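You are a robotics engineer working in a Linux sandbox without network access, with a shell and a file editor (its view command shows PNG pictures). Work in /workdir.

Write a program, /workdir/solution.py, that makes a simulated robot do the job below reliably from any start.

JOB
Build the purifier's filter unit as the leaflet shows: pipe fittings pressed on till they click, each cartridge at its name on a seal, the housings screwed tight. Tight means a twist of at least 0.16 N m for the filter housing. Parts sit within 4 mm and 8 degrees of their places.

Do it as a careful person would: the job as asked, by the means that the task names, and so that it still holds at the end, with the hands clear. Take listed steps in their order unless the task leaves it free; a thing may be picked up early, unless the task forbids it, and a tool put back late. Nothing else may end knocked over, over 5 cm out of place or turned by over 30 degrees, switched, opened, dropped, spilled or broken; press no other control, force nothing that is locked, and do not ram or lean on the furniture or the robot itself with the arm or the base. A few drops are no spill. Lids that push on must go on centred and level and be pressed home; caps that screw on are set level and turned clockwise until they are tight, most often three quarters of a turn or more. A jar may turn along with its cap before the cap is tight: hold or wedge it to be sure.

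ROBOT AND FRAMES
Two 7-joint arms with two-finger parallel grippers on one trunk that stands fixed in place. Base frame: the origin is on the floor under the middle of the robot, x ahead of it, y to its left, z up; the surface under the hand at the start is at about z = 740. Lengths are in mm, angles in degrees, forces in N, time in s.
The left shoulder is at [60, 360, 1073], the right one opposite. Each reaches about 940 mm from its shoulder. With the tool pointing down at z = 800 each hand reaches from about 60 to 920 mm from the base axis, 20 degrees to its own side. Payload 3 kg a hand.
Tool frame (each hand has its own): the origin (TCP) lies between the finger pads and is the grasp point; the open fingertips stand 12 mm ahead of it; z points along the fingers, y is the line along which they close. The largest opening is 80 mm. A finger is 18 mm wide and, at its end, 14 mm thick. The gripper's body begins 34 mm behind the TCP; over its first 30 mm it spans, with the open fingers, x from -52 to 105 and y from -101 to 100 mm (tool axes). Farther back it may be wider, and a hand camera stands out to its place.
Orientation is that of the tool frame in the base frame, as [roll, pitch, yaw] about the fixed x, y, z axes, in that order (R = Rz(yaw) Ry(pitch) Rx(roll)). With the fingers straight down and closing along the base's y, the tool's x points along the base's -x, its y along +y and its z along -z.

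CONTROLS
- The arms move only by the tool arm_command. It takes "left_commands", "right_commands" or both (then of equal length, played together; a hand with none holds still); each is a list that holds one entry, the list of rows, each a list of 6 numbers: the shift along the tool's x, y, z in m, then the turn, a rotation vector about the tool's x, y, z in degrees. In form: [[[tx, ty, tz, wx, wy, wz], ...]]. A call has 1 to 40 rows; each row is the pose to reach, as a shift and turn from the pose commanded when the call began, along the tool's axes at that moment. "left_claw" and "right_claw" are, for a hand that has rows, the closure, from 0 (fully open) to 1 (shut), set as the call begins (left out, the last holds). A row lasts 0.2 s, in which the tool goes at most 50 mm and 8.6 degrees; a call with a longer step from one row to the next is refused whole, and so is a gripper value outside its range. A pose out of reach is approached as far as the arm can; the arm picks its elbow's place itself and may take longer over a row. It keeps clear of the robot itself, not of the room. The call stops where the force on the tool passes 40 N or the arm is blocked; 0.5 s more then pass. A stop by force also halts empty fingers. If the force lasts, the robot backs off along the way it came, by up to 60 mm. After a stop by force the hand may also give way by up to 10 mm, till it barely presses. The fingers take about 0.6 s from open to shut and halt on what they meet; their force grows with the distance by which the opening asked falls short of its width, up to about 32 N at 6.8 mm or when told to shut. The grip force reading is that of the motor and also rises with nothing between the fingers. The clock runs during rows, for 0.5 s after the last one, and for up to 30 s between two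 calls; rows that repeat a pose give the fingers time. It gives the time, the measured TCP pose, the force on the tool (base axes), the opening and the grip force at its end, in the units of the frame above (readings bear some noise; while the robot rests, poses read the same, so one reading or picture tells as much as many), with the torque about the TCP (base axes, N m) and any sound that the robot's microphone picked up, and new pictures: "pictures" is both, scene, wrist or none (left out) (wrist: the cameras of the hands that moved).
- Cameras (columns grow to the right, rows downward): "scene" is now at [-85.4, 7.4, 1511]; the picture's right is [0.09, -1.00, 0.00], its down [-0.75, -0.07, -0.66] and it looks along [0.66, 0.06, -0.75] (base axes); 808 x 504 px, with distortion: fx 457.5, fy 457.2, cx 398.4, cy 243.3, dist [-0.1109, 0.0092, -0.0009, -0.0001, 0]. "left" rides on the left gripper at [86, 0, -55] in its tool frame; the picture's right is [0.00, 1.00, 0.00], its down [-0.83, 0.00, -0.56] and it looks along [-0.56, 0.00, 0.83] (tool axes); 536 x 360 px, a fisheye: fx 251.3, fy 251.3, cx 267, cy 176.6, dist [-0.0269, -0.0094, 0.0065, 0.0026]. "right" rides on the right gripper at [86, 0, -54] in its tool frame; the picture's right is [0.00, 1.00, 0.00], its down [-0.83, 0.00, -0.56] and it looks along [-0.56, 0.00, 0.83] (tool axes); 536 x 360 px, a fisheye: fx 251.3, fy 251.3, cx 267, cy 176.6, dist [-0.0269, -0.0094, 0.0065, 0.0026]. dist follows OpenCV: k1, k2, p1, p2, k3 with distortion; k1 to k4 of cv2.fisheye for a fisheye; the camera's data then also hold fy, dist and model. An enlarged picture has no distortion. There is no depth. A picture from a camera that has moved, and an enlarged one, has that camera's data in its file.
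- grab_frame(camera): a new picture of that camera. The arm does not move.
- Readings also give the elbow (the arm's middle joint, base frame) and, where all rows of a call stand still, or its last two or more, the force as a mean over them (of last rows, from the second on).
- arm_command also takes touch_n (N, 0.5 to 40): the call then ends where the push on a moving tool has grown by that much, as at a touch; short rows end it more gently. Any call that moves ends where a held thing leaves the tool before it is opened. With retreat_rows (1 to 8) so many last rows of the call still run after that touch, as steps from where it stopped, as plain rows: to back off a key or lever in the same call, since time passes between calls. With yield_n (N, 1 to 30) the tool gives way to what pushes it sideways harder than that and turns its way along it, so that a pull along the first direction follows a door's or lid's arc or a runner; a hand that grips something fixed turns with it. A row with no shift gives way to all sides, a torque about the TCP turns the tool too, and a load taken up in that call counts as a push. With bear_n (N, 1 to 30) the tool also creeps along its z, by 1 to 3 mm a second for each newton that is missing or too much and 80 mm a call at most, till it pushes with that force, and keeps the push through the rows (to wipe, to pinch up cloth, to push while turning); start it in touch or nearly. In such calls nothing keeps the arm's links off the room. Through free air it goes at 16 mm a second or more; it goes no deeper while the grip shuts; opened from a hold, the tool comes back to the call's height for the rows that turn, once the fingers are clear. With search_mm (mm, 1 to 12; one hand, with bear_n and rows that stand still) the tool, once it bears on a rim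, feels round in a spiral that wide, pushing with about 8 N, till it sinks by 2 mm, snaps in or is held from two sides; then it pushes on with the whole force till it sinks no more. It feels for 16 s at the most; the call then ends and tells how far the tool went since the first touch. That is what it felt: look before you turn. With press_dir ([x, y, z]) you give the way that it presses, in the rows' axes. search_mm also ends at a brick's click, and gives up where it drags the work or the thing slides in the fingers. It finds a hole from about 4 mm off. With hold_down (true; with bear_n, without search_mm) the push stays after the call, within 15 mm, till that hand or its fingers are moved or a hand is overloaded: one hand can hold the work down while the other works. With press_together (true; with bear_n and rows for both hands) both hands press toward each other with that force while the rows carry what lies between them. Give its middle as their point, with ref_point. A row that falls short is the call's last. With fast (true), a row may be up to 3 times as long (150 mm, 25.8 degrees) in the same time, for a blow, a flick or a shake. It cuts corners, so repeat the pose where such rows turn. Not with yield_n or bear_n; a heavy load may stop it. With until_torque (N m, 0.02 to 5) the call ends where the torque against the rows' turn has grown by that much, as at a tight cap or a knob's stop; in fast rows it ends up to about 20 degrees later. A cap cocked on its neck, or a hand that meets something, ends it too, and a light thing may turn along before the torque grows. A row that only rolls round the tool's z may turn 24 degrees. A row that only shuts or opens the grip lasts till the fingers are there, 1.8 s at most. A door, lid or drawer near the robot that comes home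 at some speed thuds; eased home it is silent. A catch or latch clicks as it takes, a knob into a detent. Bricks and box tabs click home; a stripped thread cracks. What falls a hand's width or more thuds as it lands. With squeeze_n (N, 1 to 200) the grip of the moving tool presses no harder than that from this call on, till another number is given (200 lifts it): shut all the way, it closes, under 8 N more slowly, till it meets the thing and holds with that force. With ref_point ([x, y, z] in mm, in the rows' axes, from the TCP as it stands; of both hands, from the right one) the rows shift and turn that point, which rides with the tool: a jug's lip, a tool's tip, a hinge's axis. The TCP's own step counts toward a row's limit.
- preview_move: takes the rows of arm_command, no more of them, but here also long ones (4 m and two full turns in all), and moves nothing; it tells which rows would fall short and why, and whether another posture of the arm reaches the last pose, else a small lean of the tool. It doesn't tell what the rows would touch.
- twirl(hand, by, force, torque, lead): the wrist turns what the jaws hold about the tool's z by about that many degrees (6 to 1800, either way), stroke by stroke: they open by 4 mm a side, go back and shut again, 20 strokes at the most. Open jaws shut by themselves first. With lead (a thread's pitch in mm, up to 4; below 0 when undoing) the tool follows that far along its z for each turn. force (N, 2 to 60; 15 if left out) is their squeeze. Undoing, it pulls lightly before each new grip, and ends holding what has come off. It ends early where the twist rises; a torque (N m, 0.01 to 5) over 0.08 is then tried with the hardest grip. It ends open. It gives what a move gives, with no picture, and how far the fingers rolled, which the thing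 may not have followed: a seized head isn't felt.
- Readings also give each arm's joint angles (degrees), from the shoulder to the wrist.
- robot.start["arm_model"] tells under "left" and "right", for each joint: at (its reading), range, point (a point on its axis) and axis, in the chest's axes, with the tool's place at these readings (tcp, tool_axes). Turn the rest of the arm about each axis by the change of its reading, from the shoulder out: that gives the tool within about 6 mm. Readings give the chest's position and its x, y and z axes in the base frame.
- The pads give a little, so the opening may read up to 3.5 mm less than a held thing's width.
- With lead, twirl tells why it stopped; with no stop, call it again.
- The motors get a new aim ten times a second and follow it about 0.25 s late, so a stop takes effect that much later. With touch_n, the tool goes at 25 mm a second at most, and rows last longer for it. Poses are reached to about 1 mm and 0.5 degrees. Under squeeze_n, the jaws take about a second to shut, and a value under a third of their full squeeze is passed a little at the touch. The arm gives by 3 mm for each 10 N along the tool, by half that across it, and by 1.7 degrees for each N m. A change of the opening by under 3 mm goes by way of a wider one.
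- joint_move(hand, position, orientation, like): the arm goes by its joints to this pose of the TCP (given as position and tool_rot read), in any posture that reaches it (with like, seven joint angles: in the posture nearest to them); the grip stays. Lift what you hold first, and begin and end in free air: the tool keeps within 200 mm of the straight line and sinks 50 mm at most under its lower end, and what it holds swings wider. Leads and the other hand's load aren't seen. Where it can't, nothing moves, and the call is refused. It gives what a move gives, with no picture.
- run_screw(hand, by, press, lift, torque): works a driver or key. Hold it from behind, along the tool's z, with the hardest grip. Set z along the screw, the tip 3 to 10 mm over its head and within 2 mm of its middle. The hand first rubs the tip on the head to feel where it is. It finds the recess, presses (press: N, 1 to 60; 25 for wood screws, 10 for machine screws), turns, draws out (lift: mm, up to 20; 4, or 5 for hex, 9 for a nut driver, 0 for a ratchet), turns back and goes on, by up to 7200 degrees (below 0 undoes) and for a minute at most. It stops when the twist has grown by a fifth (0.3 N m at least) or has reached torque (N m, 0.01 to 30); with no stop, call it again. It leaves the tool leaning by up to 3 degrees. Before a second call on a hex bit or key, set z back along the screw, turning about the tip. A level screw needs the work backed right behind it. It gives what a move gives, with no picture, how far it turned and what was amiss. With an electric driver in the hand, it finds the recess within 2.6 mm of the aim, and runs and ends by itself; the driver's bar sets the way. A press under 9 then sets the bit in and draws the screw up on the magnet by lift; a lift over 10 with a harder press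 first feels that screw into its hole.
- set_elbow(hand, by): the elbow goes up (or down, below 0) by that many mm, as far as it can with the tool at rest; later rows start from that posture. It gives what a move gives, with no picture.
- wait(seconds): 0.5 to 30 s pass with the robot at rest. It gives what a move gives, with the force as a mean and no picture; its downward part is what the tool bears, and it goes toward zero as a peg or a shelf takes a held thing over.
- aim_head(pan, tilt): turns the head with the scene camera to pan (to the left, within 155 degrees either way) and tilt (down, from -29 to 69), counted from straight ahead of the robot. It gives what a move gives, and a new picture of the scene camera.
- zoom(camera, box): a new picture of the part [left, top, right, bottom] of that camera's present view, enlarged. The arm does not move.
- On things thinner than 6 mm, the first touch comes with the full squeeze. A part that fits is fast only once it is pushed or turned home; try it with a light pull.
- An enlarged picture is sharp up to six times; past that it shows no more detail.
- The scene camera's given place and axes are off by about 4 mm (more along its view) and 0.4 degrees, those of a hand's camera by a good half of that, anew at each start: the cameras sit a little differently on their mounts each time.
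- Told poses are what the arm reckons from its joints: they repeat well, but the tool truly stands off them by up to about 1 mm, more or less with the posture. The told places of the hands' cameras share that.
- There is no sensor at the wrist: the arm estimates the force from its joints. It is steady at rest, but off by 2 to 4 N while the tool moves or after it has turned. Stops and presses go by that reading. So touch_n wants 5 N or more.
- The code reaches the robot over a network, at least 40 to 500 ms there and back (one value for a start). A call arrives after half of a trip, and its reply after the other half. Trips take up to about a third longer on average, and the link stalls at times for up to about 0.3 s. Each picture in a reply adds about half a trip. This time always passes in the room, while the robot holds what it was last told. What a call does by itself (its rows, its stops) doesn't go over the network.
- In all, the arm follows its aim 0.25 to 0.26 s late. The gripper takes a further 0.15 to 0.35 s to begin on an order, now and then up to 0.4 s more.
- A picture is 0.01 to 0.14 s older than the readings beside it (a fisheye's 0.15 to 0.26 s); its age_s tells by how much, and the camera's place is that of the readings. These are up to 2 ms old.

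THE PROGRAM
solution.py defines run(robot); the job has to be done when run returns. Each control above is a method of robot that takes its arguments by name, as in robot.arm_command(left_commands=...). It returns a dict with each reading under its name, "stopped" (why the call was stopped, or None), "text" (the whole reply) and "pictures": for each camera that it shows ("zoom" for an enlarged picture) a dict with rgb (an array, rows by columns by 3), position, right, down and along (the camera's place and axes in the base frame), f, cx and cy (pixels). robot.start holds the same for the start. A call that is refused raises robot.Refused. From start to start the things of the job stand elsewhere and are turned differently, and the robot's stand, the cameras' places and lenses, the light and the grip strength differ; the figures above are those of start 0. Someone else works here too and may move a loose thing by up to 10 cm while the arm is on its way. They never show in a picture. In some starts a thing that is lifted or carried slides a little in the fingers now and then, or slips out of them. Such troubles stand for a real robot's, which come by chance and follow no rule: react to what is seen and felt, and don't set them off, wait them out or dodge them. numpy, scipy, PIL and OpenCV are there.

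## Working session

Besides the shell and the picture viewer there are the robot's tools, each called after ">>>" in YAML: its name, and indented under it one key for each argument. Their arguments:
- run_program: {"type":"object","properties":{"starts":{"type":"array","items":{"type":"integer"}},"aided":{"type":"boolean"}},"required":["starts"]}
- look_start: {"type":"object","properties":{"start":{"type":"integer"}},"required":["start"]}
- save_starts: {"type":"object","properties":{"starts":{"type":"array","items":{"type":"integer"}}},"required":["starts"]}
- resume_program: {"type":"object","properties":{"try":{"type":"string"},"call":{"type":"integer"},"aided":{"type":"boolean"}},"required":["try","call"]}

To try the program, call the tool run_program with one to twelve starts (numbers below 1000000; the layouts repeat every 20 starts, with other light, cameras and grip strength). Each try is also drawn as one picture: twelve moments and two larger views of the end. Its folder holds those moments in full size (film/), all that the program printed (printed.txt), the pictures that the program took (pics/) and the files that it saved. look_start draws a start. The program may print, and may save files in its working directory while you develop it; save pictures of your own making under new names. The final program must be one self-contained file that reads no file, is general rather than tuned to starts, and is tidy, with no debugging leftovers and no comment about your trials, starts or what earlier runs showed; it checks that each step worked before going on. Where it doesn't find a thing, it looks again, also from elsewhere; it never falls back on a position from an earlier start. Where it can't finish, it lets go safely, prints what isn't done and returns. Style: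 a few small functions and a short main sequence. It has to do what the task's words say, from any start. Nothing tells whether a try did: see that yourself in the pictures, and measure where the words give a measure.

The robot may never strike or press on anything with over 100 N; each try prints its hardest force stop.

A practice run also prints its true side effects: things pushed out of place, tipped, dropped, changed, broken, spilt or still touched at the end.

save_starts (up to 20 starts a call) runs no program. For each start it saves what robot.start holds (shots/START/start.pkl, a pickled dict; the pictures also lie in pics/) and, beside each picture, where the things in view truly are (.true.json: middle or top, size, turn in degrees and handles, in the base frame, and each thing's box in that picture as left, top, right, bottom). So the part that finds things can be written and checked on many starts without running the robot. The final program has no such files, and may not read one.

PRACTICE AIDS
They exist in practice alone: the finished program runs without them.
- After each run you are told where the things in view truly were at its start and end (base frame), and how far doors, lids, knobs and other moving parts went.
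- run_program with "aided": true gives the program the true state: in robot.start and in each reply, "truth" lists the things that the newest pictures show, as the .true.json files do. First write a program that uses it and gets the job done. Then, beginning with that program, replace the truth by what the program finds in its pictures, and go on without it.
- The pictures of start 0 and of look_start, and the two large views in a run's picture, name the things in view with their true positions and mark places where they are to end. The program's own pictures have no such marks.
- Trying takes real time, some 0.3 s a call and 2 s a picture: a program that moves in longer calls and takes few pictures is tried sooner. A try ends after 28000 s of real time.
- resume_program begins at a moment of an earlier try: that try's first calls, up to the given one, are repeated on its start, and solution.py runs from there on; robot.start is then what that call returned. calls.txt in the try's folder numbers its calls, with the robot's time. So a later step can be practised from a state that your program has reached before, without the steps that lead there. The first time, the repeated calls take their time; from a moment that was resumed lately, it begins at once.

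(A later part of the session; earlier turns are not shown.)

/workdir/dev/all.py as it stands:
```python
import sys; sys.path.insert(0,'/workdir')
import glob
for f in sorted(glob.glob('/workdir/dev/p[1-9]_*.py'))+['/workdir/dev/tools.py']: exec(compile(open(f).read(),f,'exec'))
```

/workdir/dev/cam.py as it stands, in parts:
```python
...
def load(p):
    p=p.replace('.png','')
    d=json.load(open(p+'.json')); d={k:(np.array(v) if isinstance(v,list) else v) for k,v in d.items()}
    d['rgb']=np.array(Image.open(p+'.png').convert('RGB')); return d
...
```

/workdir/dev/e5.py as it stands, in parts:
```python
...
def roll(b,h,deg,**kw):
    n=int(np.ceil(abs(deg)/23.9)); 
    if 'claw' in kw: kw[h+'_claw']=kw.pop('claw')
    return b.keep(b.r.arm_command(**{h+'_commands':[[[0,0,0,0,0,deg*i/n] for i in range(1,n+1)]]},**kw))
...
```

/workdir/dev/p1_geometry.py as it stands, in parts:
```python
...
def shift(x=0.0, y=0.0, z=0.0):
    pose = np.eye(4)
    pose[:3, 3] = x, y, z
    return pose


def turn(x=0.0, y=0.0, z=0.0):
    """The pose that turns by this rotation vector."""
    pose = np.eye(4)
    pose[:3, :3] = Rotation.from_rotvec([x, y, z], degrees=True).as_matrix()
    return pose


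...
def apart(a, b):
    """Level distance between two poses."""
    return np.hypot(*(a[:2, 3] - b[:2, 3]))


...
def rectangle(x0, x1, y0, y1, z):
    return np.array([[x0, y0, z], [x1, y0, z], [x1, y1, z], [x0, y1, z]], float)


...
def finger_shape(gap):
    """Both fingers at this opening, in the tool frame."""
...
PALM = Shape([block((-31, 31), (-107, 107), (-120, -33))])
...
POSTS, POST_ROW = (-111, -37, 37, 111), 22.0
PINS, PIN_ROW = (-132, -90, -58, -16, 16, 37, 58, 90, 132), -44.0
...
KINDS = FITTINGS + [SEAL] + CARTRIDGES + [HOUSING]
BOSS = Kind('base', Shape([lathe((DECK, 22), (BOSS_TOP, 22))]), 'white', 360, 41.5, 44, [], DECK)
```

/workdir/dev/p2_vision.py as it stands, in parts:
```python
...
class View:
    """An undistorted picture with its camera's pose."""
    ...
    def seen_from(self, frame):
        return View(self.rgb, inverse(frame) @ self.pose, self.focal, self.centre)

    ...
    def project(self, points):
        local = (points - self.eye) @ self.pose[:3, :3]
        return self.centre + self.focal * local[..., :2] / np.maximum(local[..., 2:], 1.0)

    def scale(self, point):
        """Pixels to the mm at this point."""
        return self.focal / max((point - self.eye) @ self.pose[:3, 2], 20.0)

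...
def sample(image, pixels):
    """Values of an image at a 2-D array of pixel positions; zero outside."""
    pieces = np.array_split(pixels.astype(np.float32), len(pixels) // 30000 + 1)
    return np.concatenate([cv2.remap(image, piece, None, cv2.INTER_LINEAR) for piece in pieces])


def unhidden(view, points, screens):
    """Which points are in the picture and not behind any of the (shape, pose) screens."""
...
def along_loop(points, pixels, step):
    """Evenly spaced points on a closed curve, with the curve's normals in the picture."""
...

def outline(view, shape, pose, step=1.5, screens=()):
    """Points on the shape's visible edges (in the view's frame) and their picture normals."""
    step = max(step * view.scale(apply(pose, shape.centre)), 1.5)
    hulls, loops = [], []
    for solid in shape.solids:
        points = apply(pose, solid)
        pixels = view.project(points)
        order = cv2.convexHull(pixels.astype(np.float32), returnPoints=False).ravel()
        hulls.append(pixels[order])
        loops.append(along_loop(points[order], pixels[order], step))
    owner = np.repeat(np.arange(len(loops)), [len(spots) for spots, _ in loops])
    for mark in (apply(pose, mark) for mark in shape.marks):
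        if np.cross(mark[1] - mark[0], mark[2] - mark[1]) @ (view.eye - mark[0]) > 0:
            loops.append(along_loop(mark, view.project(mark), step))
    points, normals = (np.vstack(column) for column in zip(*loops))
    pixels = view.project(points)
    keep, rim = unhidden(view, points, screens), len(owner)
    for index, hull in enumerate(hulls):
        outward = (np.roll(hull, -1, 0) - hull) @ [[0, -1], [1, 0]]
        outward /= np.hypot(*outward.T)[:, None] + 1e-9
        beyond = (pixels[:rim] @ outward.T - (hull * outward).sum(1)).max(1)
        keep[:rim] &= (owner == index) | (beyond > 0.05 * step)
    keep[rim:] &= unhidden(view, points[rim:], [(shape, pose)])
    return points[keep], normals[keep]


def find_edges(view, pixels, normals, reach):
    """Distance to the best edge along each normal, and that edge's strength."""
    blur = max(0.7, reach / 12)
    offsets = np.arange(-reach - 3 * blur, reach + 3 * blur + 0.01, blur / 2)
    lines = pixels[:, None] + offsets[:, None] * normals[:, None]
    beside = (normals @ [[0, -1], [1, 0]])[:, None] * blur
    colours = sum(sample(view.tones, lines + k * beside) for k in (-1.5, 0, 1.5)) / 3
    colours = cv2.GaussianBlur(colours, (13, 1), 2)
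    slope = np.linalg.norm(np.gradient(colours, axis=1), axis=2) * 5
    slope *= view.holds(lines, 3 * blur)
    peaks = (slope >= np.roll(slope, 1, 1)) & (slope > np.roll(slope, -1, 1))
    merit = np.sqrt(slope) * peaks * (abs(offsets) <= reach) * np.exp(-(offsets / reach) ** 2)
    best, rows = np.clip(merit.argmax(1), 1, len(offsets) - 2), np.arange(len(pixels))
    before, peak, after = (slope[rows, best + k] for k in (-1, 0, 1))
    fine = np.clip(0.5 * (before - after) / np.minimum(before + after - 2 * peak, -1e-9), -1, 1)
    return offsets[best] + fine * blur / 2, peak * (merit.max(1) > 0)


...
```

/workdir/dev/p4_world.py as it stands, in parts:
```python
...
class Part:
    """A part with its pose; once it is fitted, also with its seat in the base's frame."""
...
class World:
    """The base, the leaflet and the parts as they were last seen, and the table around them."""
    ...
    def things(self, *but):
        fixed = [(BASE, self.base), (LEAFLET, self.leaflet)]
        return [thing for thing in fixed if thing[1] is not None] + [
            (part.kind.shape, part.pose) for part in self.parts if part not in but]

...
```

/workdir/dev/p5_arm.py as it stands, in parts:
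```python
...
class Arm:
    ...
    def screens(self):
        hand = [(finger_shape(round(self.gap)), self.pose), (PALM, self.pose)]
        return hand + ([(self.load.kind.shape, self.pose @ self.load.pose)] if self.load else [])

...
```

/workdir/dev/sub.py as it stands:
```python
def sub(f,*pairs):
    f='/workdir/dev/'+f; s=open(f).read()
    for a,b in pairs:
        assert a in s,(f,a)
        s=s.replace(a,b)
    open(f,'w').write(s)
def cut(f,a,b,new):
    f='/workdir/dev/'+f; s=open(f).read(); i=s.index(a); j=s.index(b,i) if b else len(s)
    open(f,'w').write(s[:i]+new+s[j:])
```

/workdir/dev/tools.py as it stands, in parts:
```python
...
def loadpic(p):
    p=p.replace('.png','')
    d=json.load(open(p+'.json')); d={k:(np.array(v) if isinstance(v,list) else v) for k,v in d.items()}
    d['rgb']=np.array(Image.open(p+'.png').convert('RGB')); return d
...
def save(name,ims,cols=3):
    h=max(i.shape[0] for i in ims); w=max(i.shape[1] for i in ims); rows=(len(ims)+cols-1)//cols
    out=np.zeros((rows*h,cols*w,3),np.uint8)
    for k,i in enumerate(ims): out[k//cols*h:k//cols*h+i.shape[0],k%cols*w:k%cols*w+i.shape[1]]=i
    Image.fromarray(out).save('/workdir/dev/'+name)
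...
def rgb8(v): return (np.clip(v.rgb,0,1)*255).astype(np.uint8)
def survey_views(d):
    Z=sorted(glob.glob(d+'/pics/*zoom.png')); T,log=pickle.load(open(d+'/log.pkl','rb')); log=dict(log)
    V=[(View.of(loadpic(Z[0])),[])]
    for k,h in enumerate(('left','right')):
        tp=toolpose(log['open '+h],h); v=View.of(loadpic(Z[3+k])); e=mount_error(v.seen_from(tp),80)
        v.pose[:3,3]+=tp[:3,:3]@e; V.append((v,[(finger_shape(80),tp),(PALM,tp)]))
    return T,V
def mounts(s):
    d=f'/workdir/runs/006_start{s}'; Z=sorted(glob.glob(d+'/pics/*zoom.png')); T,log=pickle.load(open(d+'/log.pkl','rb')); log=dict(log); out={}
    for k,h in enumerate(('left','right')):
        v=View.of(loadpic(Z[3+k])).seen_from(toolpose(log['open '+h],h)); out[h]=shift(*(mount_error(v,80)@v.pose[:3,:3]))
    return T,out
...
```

>>> run_program:
  starts: [0]
  aided: true

```text
start 0: the program ran to its end; ended at 412 s after 171 calls; force stops 0; side effects: none; picture: runs/010_start0/film.png
truly, at the start (base frame, mm): filter base middle [683.0, 13.0, 774.0], turned -90.0 degrees; rubber seal middle [479.0, 130.0, 745.0], turned -145.0 degrees; sediment cartridge middle [569.0, -233.0, 776.0], turned -21.0 degrees; rubber seal middle [568.0, -41.0, 745.0], turned 40.0 degrees; carbon cartridge middle [527.0, 293.0, 776.0], turned -108.0 degrees; rubber seal middle [557.0, 177.0, 745.0], turned -178.0 degrees; membrane cartridge middle [583.0, 84.0, 776.0], turned 85.0 degrees; rubber seal middle [405.0, -273.0, 745.0], turned 121.0 degrees; mineral cartridge middle [648.0, -281.0, 776.0], turned -151.0 degrees; filter housing middle [653.0, 265.0, 800.0], turned -149.0 degrees; filter housing middle [745.0, -219.0, 800.0], turned -83.0 degrees; filter housing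 middle [743.0, 238.0, 800.0], turned -101.0 degrees; filter housing middle [838.0, -296.0, 800.0], turned -135.0 degrees; link pipe middle [528.0, -103.0, 757.0], turned 5.0 degrees; link pipe middle [426.0, 12.0, 757.0], turned 24.0 degrees; link pipe middle [470.0, -103.0, 757.0], turned -95.0 degrees
truly, at the end (base frame, mm): filter base middle [683.0, 13.0, 774.0], turned -90.0 degrees; rubber seal middle [479.0, 130.0, 745.0], turned -145.0 degrees; sediment cartridge middle [569.0, -233.0, 776.0], turned -21.0 degrees; rubber seal middle [568.0, -41.0, 745.0], turned 40.0 degrees; carbon cartridge middle [527.0, 293.0, 776.0], turned -108.0 degrees; rubber seal middle [557.0, 177.0, 745.0], turned -178.0 degrees; membrane cartridge middle [583.0, 84.0, 776.0], turned 85.0 degrees; rubber seal middle [405.0, -273.0, 745.0], turned 121.0 degrees; mineral cartridge middle [648.0, -281.0, 776.0], turned -151.0 degrees; filter housing middle [653.0, 265.0, 800.0], turned -149.0 degrees; filter housing middle [745.0, -219.0, 800.0], turned -83.0 degrees; filter housing middle [743.0, 238.0, 800.0], turned -101.0 degrees; filter housing middle [838.0, -296.0, 800.0], turned -135.0 degrees; link pipe middle [420.0, 20.0, 757.0], turned 84.0 degrees; link pipe middle [640.0, 87.0, 785.0], turned 89.0 degrees; link pipe middle [470.0, -103.0, 757.0], turned -95.0 degrees
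p 0.20 ('err', array([-0.1,  0.6, -0.4]), 'true tilt', 1)
[111 239s]   lined up [641.24  88.62 796.45] ('base err', array([2.8, 1.6, 0.2]), np.float64(0.3))
[112 240s]   call {'touch_n': 6} [640.8, 88.2, 804.5] [-2.1, -0.1, 0.2] 11.6 stopped in row 4 (right hand): the force on the tool changed by as much as  []
[113 242s]   call {'bear_n': 20} [640.7, 88.6, 795.8] [-7.7, -7.2, 18.4] 11.6  ['heard: snap']
[113 242s]   pushed [-0.54 -0.02 -0.65] heard: snap
   seat link pipe [-0.1 -0.2  0.5] [-0.   0.   5.9] 0.56
fitted: link pipe
[119 250s] PICK link pipe right [ 531. -103.] -> [641.  14. 768.] cost 33 tilt 0 yaw 5->-270
[127 266s]   gripped gap 11.6 ('err', array([ 1.1, -0.7]))
[130 272s]   load [-0.01 -0.03 27.99] tilt 0.3 sup 0.33 ('err', array([ 0.3, -0.4,  0.1]), 'true tilt', 1)
[133 279s]   load [-0.18 -0.65 26.61] tilt 0.3 sup 0.76 ('err', array([ 0.5, -0.1,  1.5]), 'true tilt', 0)
setback: the base is not where it was
[135 284s]   load [-0.66 -0.77 26.23] tilt 0.7 sup 0.82 ('err', array([ 1. , -0.1,  1.9]), 'true tilt', 1)
[139 292s]   load [-0.35 -0.73 26.6 ] tilt 0.1 sup 0.75 ('err', array([0.7, 0. , 1.5]), 'true tilt', 0)
[140 294s]   lined up [419.21  19.76 766.6 ] ('base err', array([ 4.7,  0.3, -0.3]), np.float64(0.1))
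[141 295s]   call {'touch_n': 5} [420.0, 19.6, 767.9] [-0.2, -0.3, 0.1] 11.6 stopped in row 3 (right hand): the force on the tool changed by as much as  []
[144 298s] PICK link pipe left [ 474. -103.] -> [644.  13. 768.] cost 18 tilt 0 yaw -95->-90
setback: things stand otherwise than planned
[151 320s] PICK link pipe right [ 468. -102.] -> [639.  13. 768.] cost 18 tilt 0 yaw 84->90
setback: things stand otherwise than planned
[155 339s] PICK link pipe right [ 468. -102.] -> [639.  13. 768.] cost 18 tilt 0 yaw 84->90
setback: things stand otherwise than planned
[159 357s] PICK link pipe right [ 468. -102.] -> [639.  13. 768.] cost 18 tilt 0 yaw 84->90
setback: things stand otherwise than planned
[164 376s] PICK link pipe right [ 468. -102.] -> [639.  13. 768.] cost 18 tilt 0 yaw 84->90
setback: things stand otherwise than planned
[168 394s] PICK link pipe right [ 468. -102.] -> [639.  13. 768.] cost 18 tilt 0 yaw 84->90
setback: things stand otherwise than planned
stopped (too many setbacks); not fitted: link pipe, link pipe, orange elbow, blue elbow, restrictor, seal, seal, seal, seal, sediment cartridge, carbon cartridge, membrane cartridge, mineral cartridge, housing, housing, housing, housing
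[171 412s] end; real 657 cpu 78
```

```bash
cd /workdir; cut -c1-210 runs/010_start0/printed.txt | head -60
```

```text
[12 29s] PICK link pipe right [424.  13.] -> [641.  87. 767.] cost 22 tilt 0 yaw 23->90
[20 59s]   gripped gap 11.6 ('err', array([ 1.5, -1.3]))
[23 64s]   load [-0.3  -0.06 27.05] tilt 0.2 sup 0.28 ('err', array([0.1, 0.7, 1.2]), 'true tilt', 0)
[26 72s]   load [-0.32 -0.66 26.41] tilt 0.1 sup 0.74 ('err', array([ 0.6, -0. ,  1.7]), 'true tilt', 0)
[27 73s]   lined up [641.    86.39 794.84] ('base err', array([ 3. , -0.1,  0.4]), np.float64(0.3))
[28 75s]   call {'touch_n': 6} [641.4, 86.8, 805.7] [-0.9, -0.2, 1.2] 11.6 stopped in row 4 (right hand): the force on the tool changed by as much as  []
[30 84s]   call {'bear_n': 20, 'search_mm': 4} [641.4, 85.1, 806.3] [-2.3, -1.2, 1.3] 11.6 stopped in row 6 (right hand): it sank and bears again, or is held from two []
setback: the part does not go on
[32 87s]   load [-0.64 -0.74 26.7 ] tilt 0.2 sup 0.77 ('err', array([1.1, 0.3, 1.1]), 'true tilt', 0)
[36 96s]   load [-0.08 -0.73 27.16] tilt 0.6 sup 0.72 ('err', array([1. , 0.1, 0.9]), 'true tilt', 1)
[37 98s]   lined up [419.25  20.01 767.16] ('base err', array([ 3. , -0.1,  0.4]), np.float64(0.3))
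[38 99s]   call {'touch_n': 5} [419.4, 21.1, 767.8] [1.1, 1.2, -1.8] 11.6 stopped in row 3 (right hand): the force on the tool changed by as much as  []
[41 102s] PICK link pipe right [422.  21.] -> [642.  87. 768.] cost 25 tilt 0 yaw 84->-270
[49 116s]   gripped gap 11.6 ('err', array([2.6, 0.8]))
[52 121s]   load [-0.05 -0.13 27.66] tilt 0.1 sup 0.17 ('err', array([0.4, 1.2, 0.3]), 'true tilt', 0)
[55 128s]   load [ 0.25 -0.72 27.01] tilt 0.2 sup 0.74 ('err', array([1. , 0.6, 0.5]), 'true tilt', 0)
[56 129s]   lined up [640.99  87.26 795.05] ('base err', array([2.9, 0.2, 0. ]), np.float64(0.2))
[57 131s]   call {'touch_n': 6} [641.2, 87.1, 805.4] [-0.3, -0.1, 0.4] 11.6 stopped in row 5 (right hand): the force on the tool changed by as much as  []
setback: the part does not go on
[62 151s]   load [ 0.03 -0.78 26.87] tilt 0.5 sup 0.76 ('err', array([1.3, 0.4, 1. ]), 'true tilt', 0)
[66 160s]   load [ 0.3  -0.78 26.42] tilt 0.1 sup 0.81 ('err', array([1.4, 0.1, 0.8]), 'true tilt', 0)
[67 161s]   lined up [419.25  20.32 766.42] ('base err', array([2.9, 0.2, 0. ]), np.float64(0.2))
[68 163s]   call {'touch_n': 5} [419.2, 20.8, 767.4] [1.1, 0.4, -1.2] 11.6 stopped in row 3 (right hand): the force on the tool changed by as much as  []
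[71 165s] PICK link pipe right [422.  20.] -> [642.  87. 768.] cost 24 tilt 0 yaw 84->-270
[79 179s]   gripped gap 11.6 ('err', array([2.8, 0.9]))
[82 184s]   load [ 0.15 -0.06 28.03] tilt 0.3 sup 0.24 ('err', array([-0.1,  1.2, -0.1]), 'true tilt', 0)
[85 191s]   load [-0.02 -0.67 27.12] tilt 0.5 sup 0.79 ('err', array([1.2, 0.9, 0.3]), 'true tilt', 0)
setback: the base is not where it was
[87 196s]   load [-0.3  -0.66 27.38] tilt 0.1 sup 0.76 ('err', array([0.7, 1.1, 0.1]), 'true tilt', 0)
[91 206s]   load [ 0.23 -0.71 27.29] tilt 0.1 sup 0.76 ('err', array([1.1, 0.5, 0.8]), 'true tilt', 0)
[92 207s]   lined up [419.37  20.25 767.29] ('base err', array([ 4.5,  0.4, -0.1]), np.float64(0.1))
[93 208s]   call {'touch_n': 5} [419.5, 20.5, 767.9] [2.1, 0.8, 1.8] 11.6 stopped in row 3 (right hand): the force on the tool changed by as much as  []
[96 211s] PICK link pipe right [422.  21.] -> [643.  87. 768.] cost 23 tilt 0 yaw 83->-270
[104 225s]   gripped gap 11.6 ('err', array([2.5, 0.6]))
[107 230s]   load [ 0.08 -0.1  27.91] tilt 0.0 sup 0.25 ('err', array([-0.1,  0.7,  0.7]), 'true tilt', 1)
[110 237s]   load [ 0.27 -0.17 28.21] tilt 0.2 sup 0.20 ('err', array([-0.1,  0.6, -0.4]), 'true tilt', 1)
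[111 239s]   lined up [641.24  88.62 796.45] ('base err', array([2.8, 1.6, 0.2]), np.float64(0.3))
[112 240s]   call {'touch_n': 6} [640.8, 88.2, 804.5] [-2.1, -0.1, 0.2] 11.6 stopped in row 4 (right hand): the force on the tool changed by as much as  []
[113 242s]   call {'bear_n': 20} [640.7, 88.6, 795.8] [-7.7, -7.2, 18.4] 11.6  ['heard: snap']
[113 242s]   pushed [-0.54 -0.02 -0.65] heard: snap
   seat link pipe [-0.1 -0.2  0.5] [-0.   0.   5.9] 0.56
fitted: link pipe
[119 250s] PICK link pipe right [ 531. -103.] -> [641.  14. 768.] cost 33 tilt 0 yaw 5->-270
[127 266s]   gripped gap 11.6 ('err', array([ 1.1, -0.7]))
[130 272s]   load [-0.01 -0.03 27.99] tilt 0.3 sup 0.33 ('err', array([ 0.3, -0.4,  0.1]), 'true tilt', 1)
[133 279s]   load [-0.18 -0.65 26.61] tilt 0.3 sup 0.76 ('err', array([ 0.5, -0.1,  1.5]), 'true tilt', 0)
setback: the base is not where it was
[135 284s]   load [-0.66 -0.77 26.23] tilt 0.7 sup 0.82 ('err', array([ 1. , -0.1,  1.9]), 'true tilt', 1)
[139 292s]   load [-0.35 -0.73 26.6 ] tilt 0.1 sup 0.75 ('err', array([0.7, 0. , 1.5]), 'true tilt', 0)
[140 294s]   lined up [419.21  19.76 766.6 ] ('base err', array([ 4.7,  0.3, -0.3]), np.float64(0.1))
[141 295s]   call {'touch_n': 5} [420.0, 19.6, 767.9] [-0.2, -0.3, 0.1] 11.6 stopped in row 3 (right hand): the force on the tool changed by as much as  []
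[144 298s] PICK link pipe left [ 474. -103.] -> [644.  13. 768.] cost 18 tilt 0 yaw -95->-90
setback: things stand otherwise than planned
[151 320s] PICK link pipe right [ 468. -102.] -> [639.  13. 768.] cost 18 tilt 0 yaw 84->90
setback: things stand otherwise than planned
[155 339s] PICK link pipe right [ 468. -102.] -> [639.  13. 768.] cost 18 tilt 0 yaw 84->90
setback: things stand otherwise than planned
[159 357s] PICK link pipe right [ 468. -102.] -> [639.  13. 768.] cost 18 tilt 0 yaw 84->90
setback: things stand otherwise than planned
[164 376s] PICK link pipe right [ 468. -102.] -> [639.  13. 768.] cost 18 tilt 0 yaw 84->90
```

```bash
cd /workdir; cat >> dev/tools.py <<'E'
KN={k.name:k for k in KINDS+[BOSS]}
class Shot:
    def __init__(s,run,entry,path):
        s.n,_,s.kw,s.reply,st=entry; s.path=path; s.st=st; s.cam=s.kw['camera']; s.truth=s.reply.get('truth',[]); s.where=st['where']
        w=s.world=World(); w.base,w.leaflet=st['base'],st['leaflet']; w.parts=[Part(KN[k],p,seat) for k,p,seat in st['parts']]
        s.screens=[]; s.load=None
        if s.cam=='scene': s.err,s.gain=st['head']
        else:
            s.tool,s.gap,ld,s.err,s.gain=st['arms'][s.cam]; s.hand=[(finger_shape(round(s.gap)),s.tool),(PALM,s.tool)]; s.screens=list(s.hand)
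            if ld: s.load=Part(KN[ld[0]],ld[1]); s.screens.append((s.load.kind.shape,s.tool@ld[1])); w.carried=s.load.kind
    @cached_property
    def view(s): return View.of(loadpic(s.path),s.err,s.gain)
    def true(s,name,near=None):
        c=[t for t in s.truth if name.split()[0] in t['name']]
        if not c: return None
        t=c[0] if near is None else min(c,key=lambda t:np.hypot(*(near[:2,3]-t['centre'][:2])))
        return shift(*t['centre'][:2],t['foot_top_z'][0])@turn(z=t['yaw'])
    def show(s,items=None,size=536):
        im=rgb8(s.view).copy()
        for sh,P in (items if items is not None else s.world.things()+s.screens[2:]):
            others=[t for t in s.world.things()+s.screens if t[0] is not sh or apart(t[1],P)>12]
            for u,v in s.view.project(outline(s.view,sh,P,1.5,others)[0]): cv2.circle(im,(round(u),round(v)),0,(0,255,255),-1); im[min(round(v)+1,len(im)-1),round(u)%im.shape[1]]=(0,255,255)
        cv2.putText(im,str(s.n),(5,20),0,.7,(255,255,0),2); return im
def shots(run):
    d='/workdir/runs/'+run; L=pickle.load(open(d+'/log.pkl','rb')); Z=sorted(glob.glob(d+'/pics/*zoom.png')); E=[e for e in L if e[1]=='zoom']
    return {e[0]:Shot(run,e,z) for e,z in zip(E,Z[-len(E):])}
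E
cat > dev/v.py <<'E'
exec(open('/workdir/dev/all.py').read())
S=shots(sys.argv[1])
if len(sys.argv)<3: print([(n,s.cam[0],[w for w in s.where if w not in('g','look','take','call')][-1]) for n,s in S.items()])
else: save('a.png',[S[int(n)].show() for n in sys.argv[2:]],3)
E
python3 dev/v.py 010_start0 | cut -c1-1500; python3 dev/v.py 010_start0 6 9 18 23 26 85
```

```text
[(4, 's', 'first_survey'), (7, 'l', 'calibrate'), (10, 'r', 'calibrate'), (12, 's', 'overview'), (14, 'r', 'close_in'), (17, 'r', 'close_in'), (23, 'r', 'line_up'), (26, 'r', 'line_up'), (32, 'r', 'line_up'), (36, 'r', 'line_up'), (41, 'r', 'put_down'), (43, 'r', 'close_in'), (46, 'r', 'close_in'), (52, 'r', 'line_up'), (55, 'r', 'line_up'), (62, 'r', 'line_up'), (66, 'r', 'line_up'), (71, 'r', 'put_down'), (73, 'r', 'close_in'), (76, 'r', 'close_in'), (82, 'r', 'line_up'), (85, 'r', 'line_up'), (87, 'r', 'line_up'), (91, 'r', 'line_up'), (96, 'r', 'put_down'), (98, 'r', 'close_in'), (101, 'r', 'close_in'), (107, 'r', 'line_up'), (110, 'r', 'line_up'), (117, 'r', 'check_seat'), (121, 'r', 'close_in'), (124, 'r', 'close_in'), (130, 'r', 'line_up'), (133, 'r', 'line_up'), (135, 'r', 'line_up'), (139, 'r', 'line_up'), (144, 'r', 'put_down'), (148, 'l', 'close_in'), (151, 's', 'overview'), (153, 'r', 'close_in'), (155, 's', 'overview'), (157, 'r', 'close_in'), (159, 's', 'overview'), (162, 'r', 'close_in'), (164, 's', 'overview'), (166, 'r', 'close_in'), (168, 's', 'overview'), (170, 'r', 'close_in')]Traceback (most recent call last):
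  File "/workdir/dev/v.py", line 4, in <module>
    else: save('a.png',[S[int(n)].show() for n in sys.argv[2:]],3)
                        ~^^^^^^^^
KeyError: 6
```

```bash
cd /workdir; python3 dev/v.py 010_start0 10 17 23 26 85 153
```

```text
(no output)
```

View /workdir/dev/a.png

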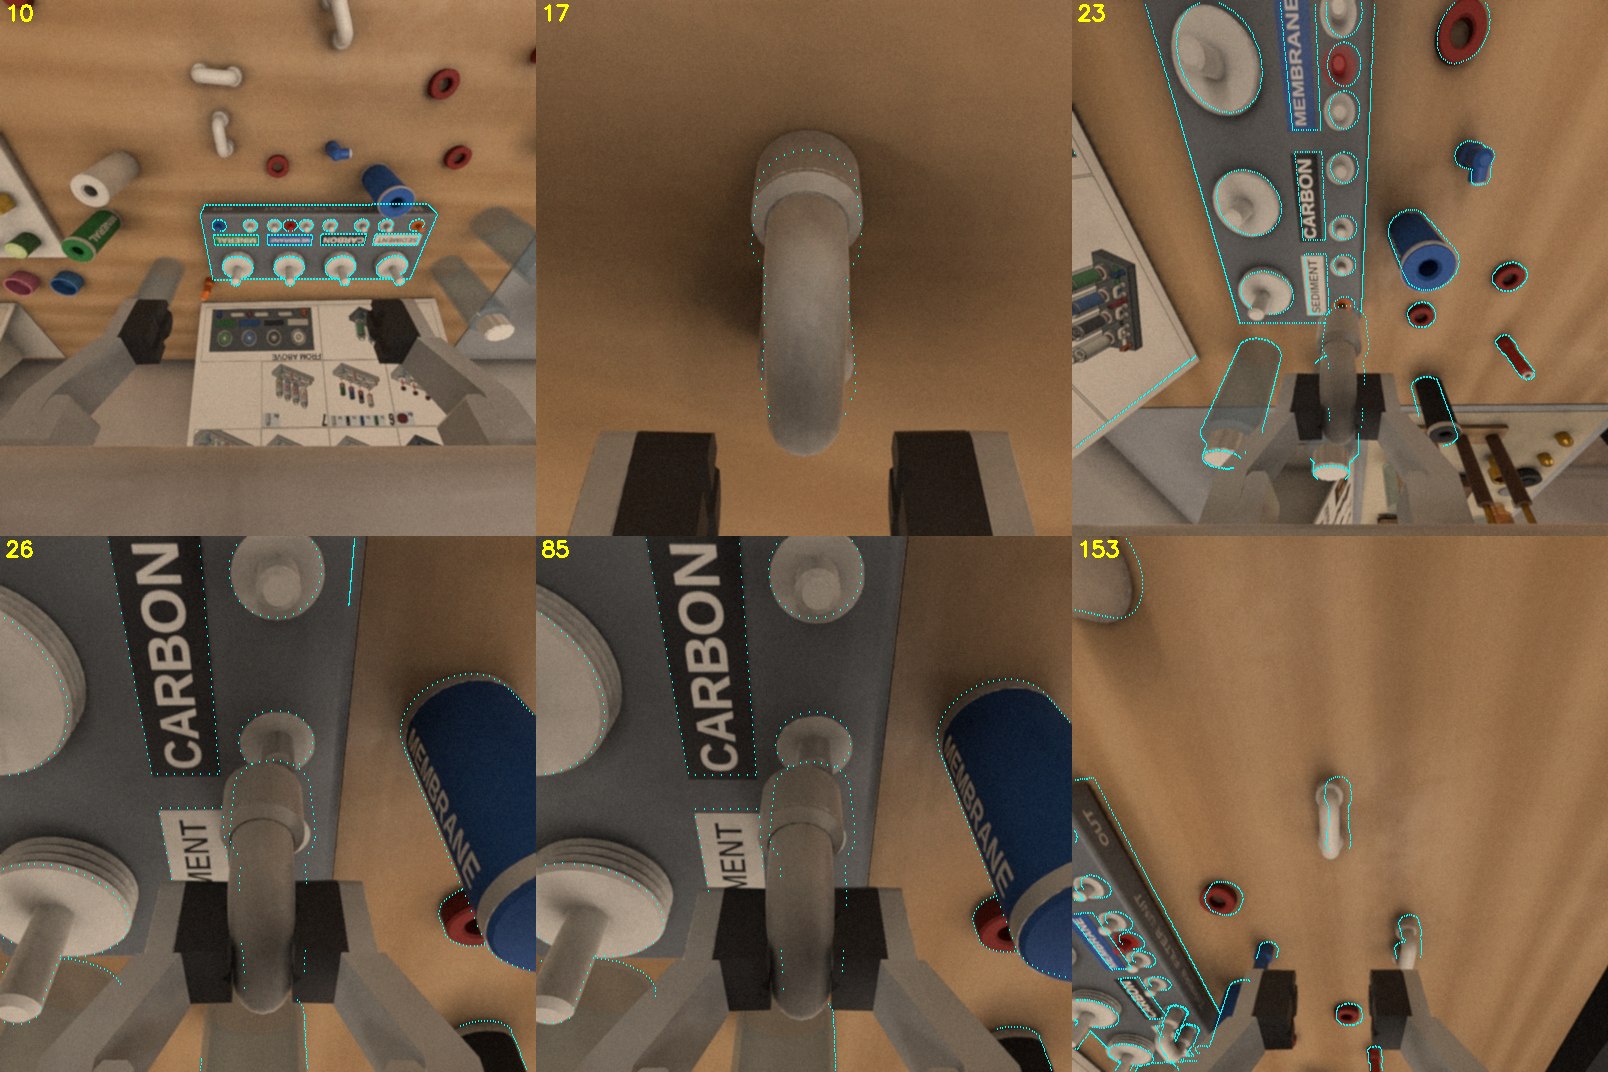

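```bash
cd /workdir/dev; python3 - <<'E'
from sub import *
cut('p2_vision.py','def outline(','def find_edges(','''def outline(view, shape, pose, step=1.5, screens=()):
    """Points on the shape's visible edges (in the view's frame) and their picture normals."""
    step = max(step * view.scale(apply(pose, shape.centre)), 1.5)
    hulls, loops = [], []
    for solid in shape.solids:
        points = apply(pose, solid)
        pixels = view.project(points)
        order = cv2.convexHull(pixels.astype(np.float32), returnPoints=False).ravel()
        hulls.append(pixels[order])
        loops.append(along_loop(points[order], pixels[order], step))
    rim = sum(len(spots) for spots, _ in loops)
    for mark in (apply(pose, mark) for mark in shape.marks):
        if np.cross(mark[1] - mark[0], mark[2] - mark[1]) @ (view.eye - mark[0]) > 0:
            loops.append(along_loop(mark, view.project(mark), step))
    points, normals = (np.vstack(column) for column in zip(*loops))
    keep = unhidden(view, points, screens)
    keep[rim:] &= unhidden(view, points[rim:], [(shape, pose)])
    just_outside = view.project(points[:rim]) + 0.05 * step * normals[:rim]
    for hull in hulls:
        outward = (np.roll(hull, -1, 0) - hull) @ [[0, -1], [1, 0]]
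        keep[:rim] &= (just_outside @ outward.T - (hull * outward).sum(1)).max(1) > 0
    return points[keep], normals[keep]


''')
E
cd ..; cat > dev/t13.py <<'E'
exec(open('/workdir/dev/all.py').read())
T,M=mounts(0); S=shots('010_start0'); B=shift(683,13,740)@turn(z=-90)
V=[S[n].view for n in (23,26,110,133,117)]+[View.of(loadpic(f'runs/003_start0/pics/{n}_zoom'),M['left']) for n in ('004','006','008','011')]+[View.of(loadpic(f'runs/005_start0/pics/{n}_zoom'),M['left']) for n in ('021','088')]
ims=[]
for v in V[:4]+V[5:]:
    w=v.seen_from(B); vv,uu=np.meshgrid(np.arange(70,-70,-.4),np.arange(-165,165,.4),indexing='ij')
    im=rgb8(View(sample(w.rgb,w.project(np.dstack([uu,vv,uu*0+28]))),np.eye(4),1,(0,0))).copy()
    for u in PINS: cv2.circle(im,(round((u+165)*2.5),round((70+44)*2.5)),24,(0,255,255),1)
    for u in POSTS: cv2.rectangle(im,(round((u-31+165)*2.5),round((70+11)*2.5)),(round((u+31+165)*2.5),round((70+29)*2.5)),(0,255,255),1)
    cv2.rectangle(im,(25,25),(800,325),(0,255,255),1); ims.append(im)
save('a.png',ims[:8],2)
E
python3 dev/t13.py
```

```text
(no output)
```

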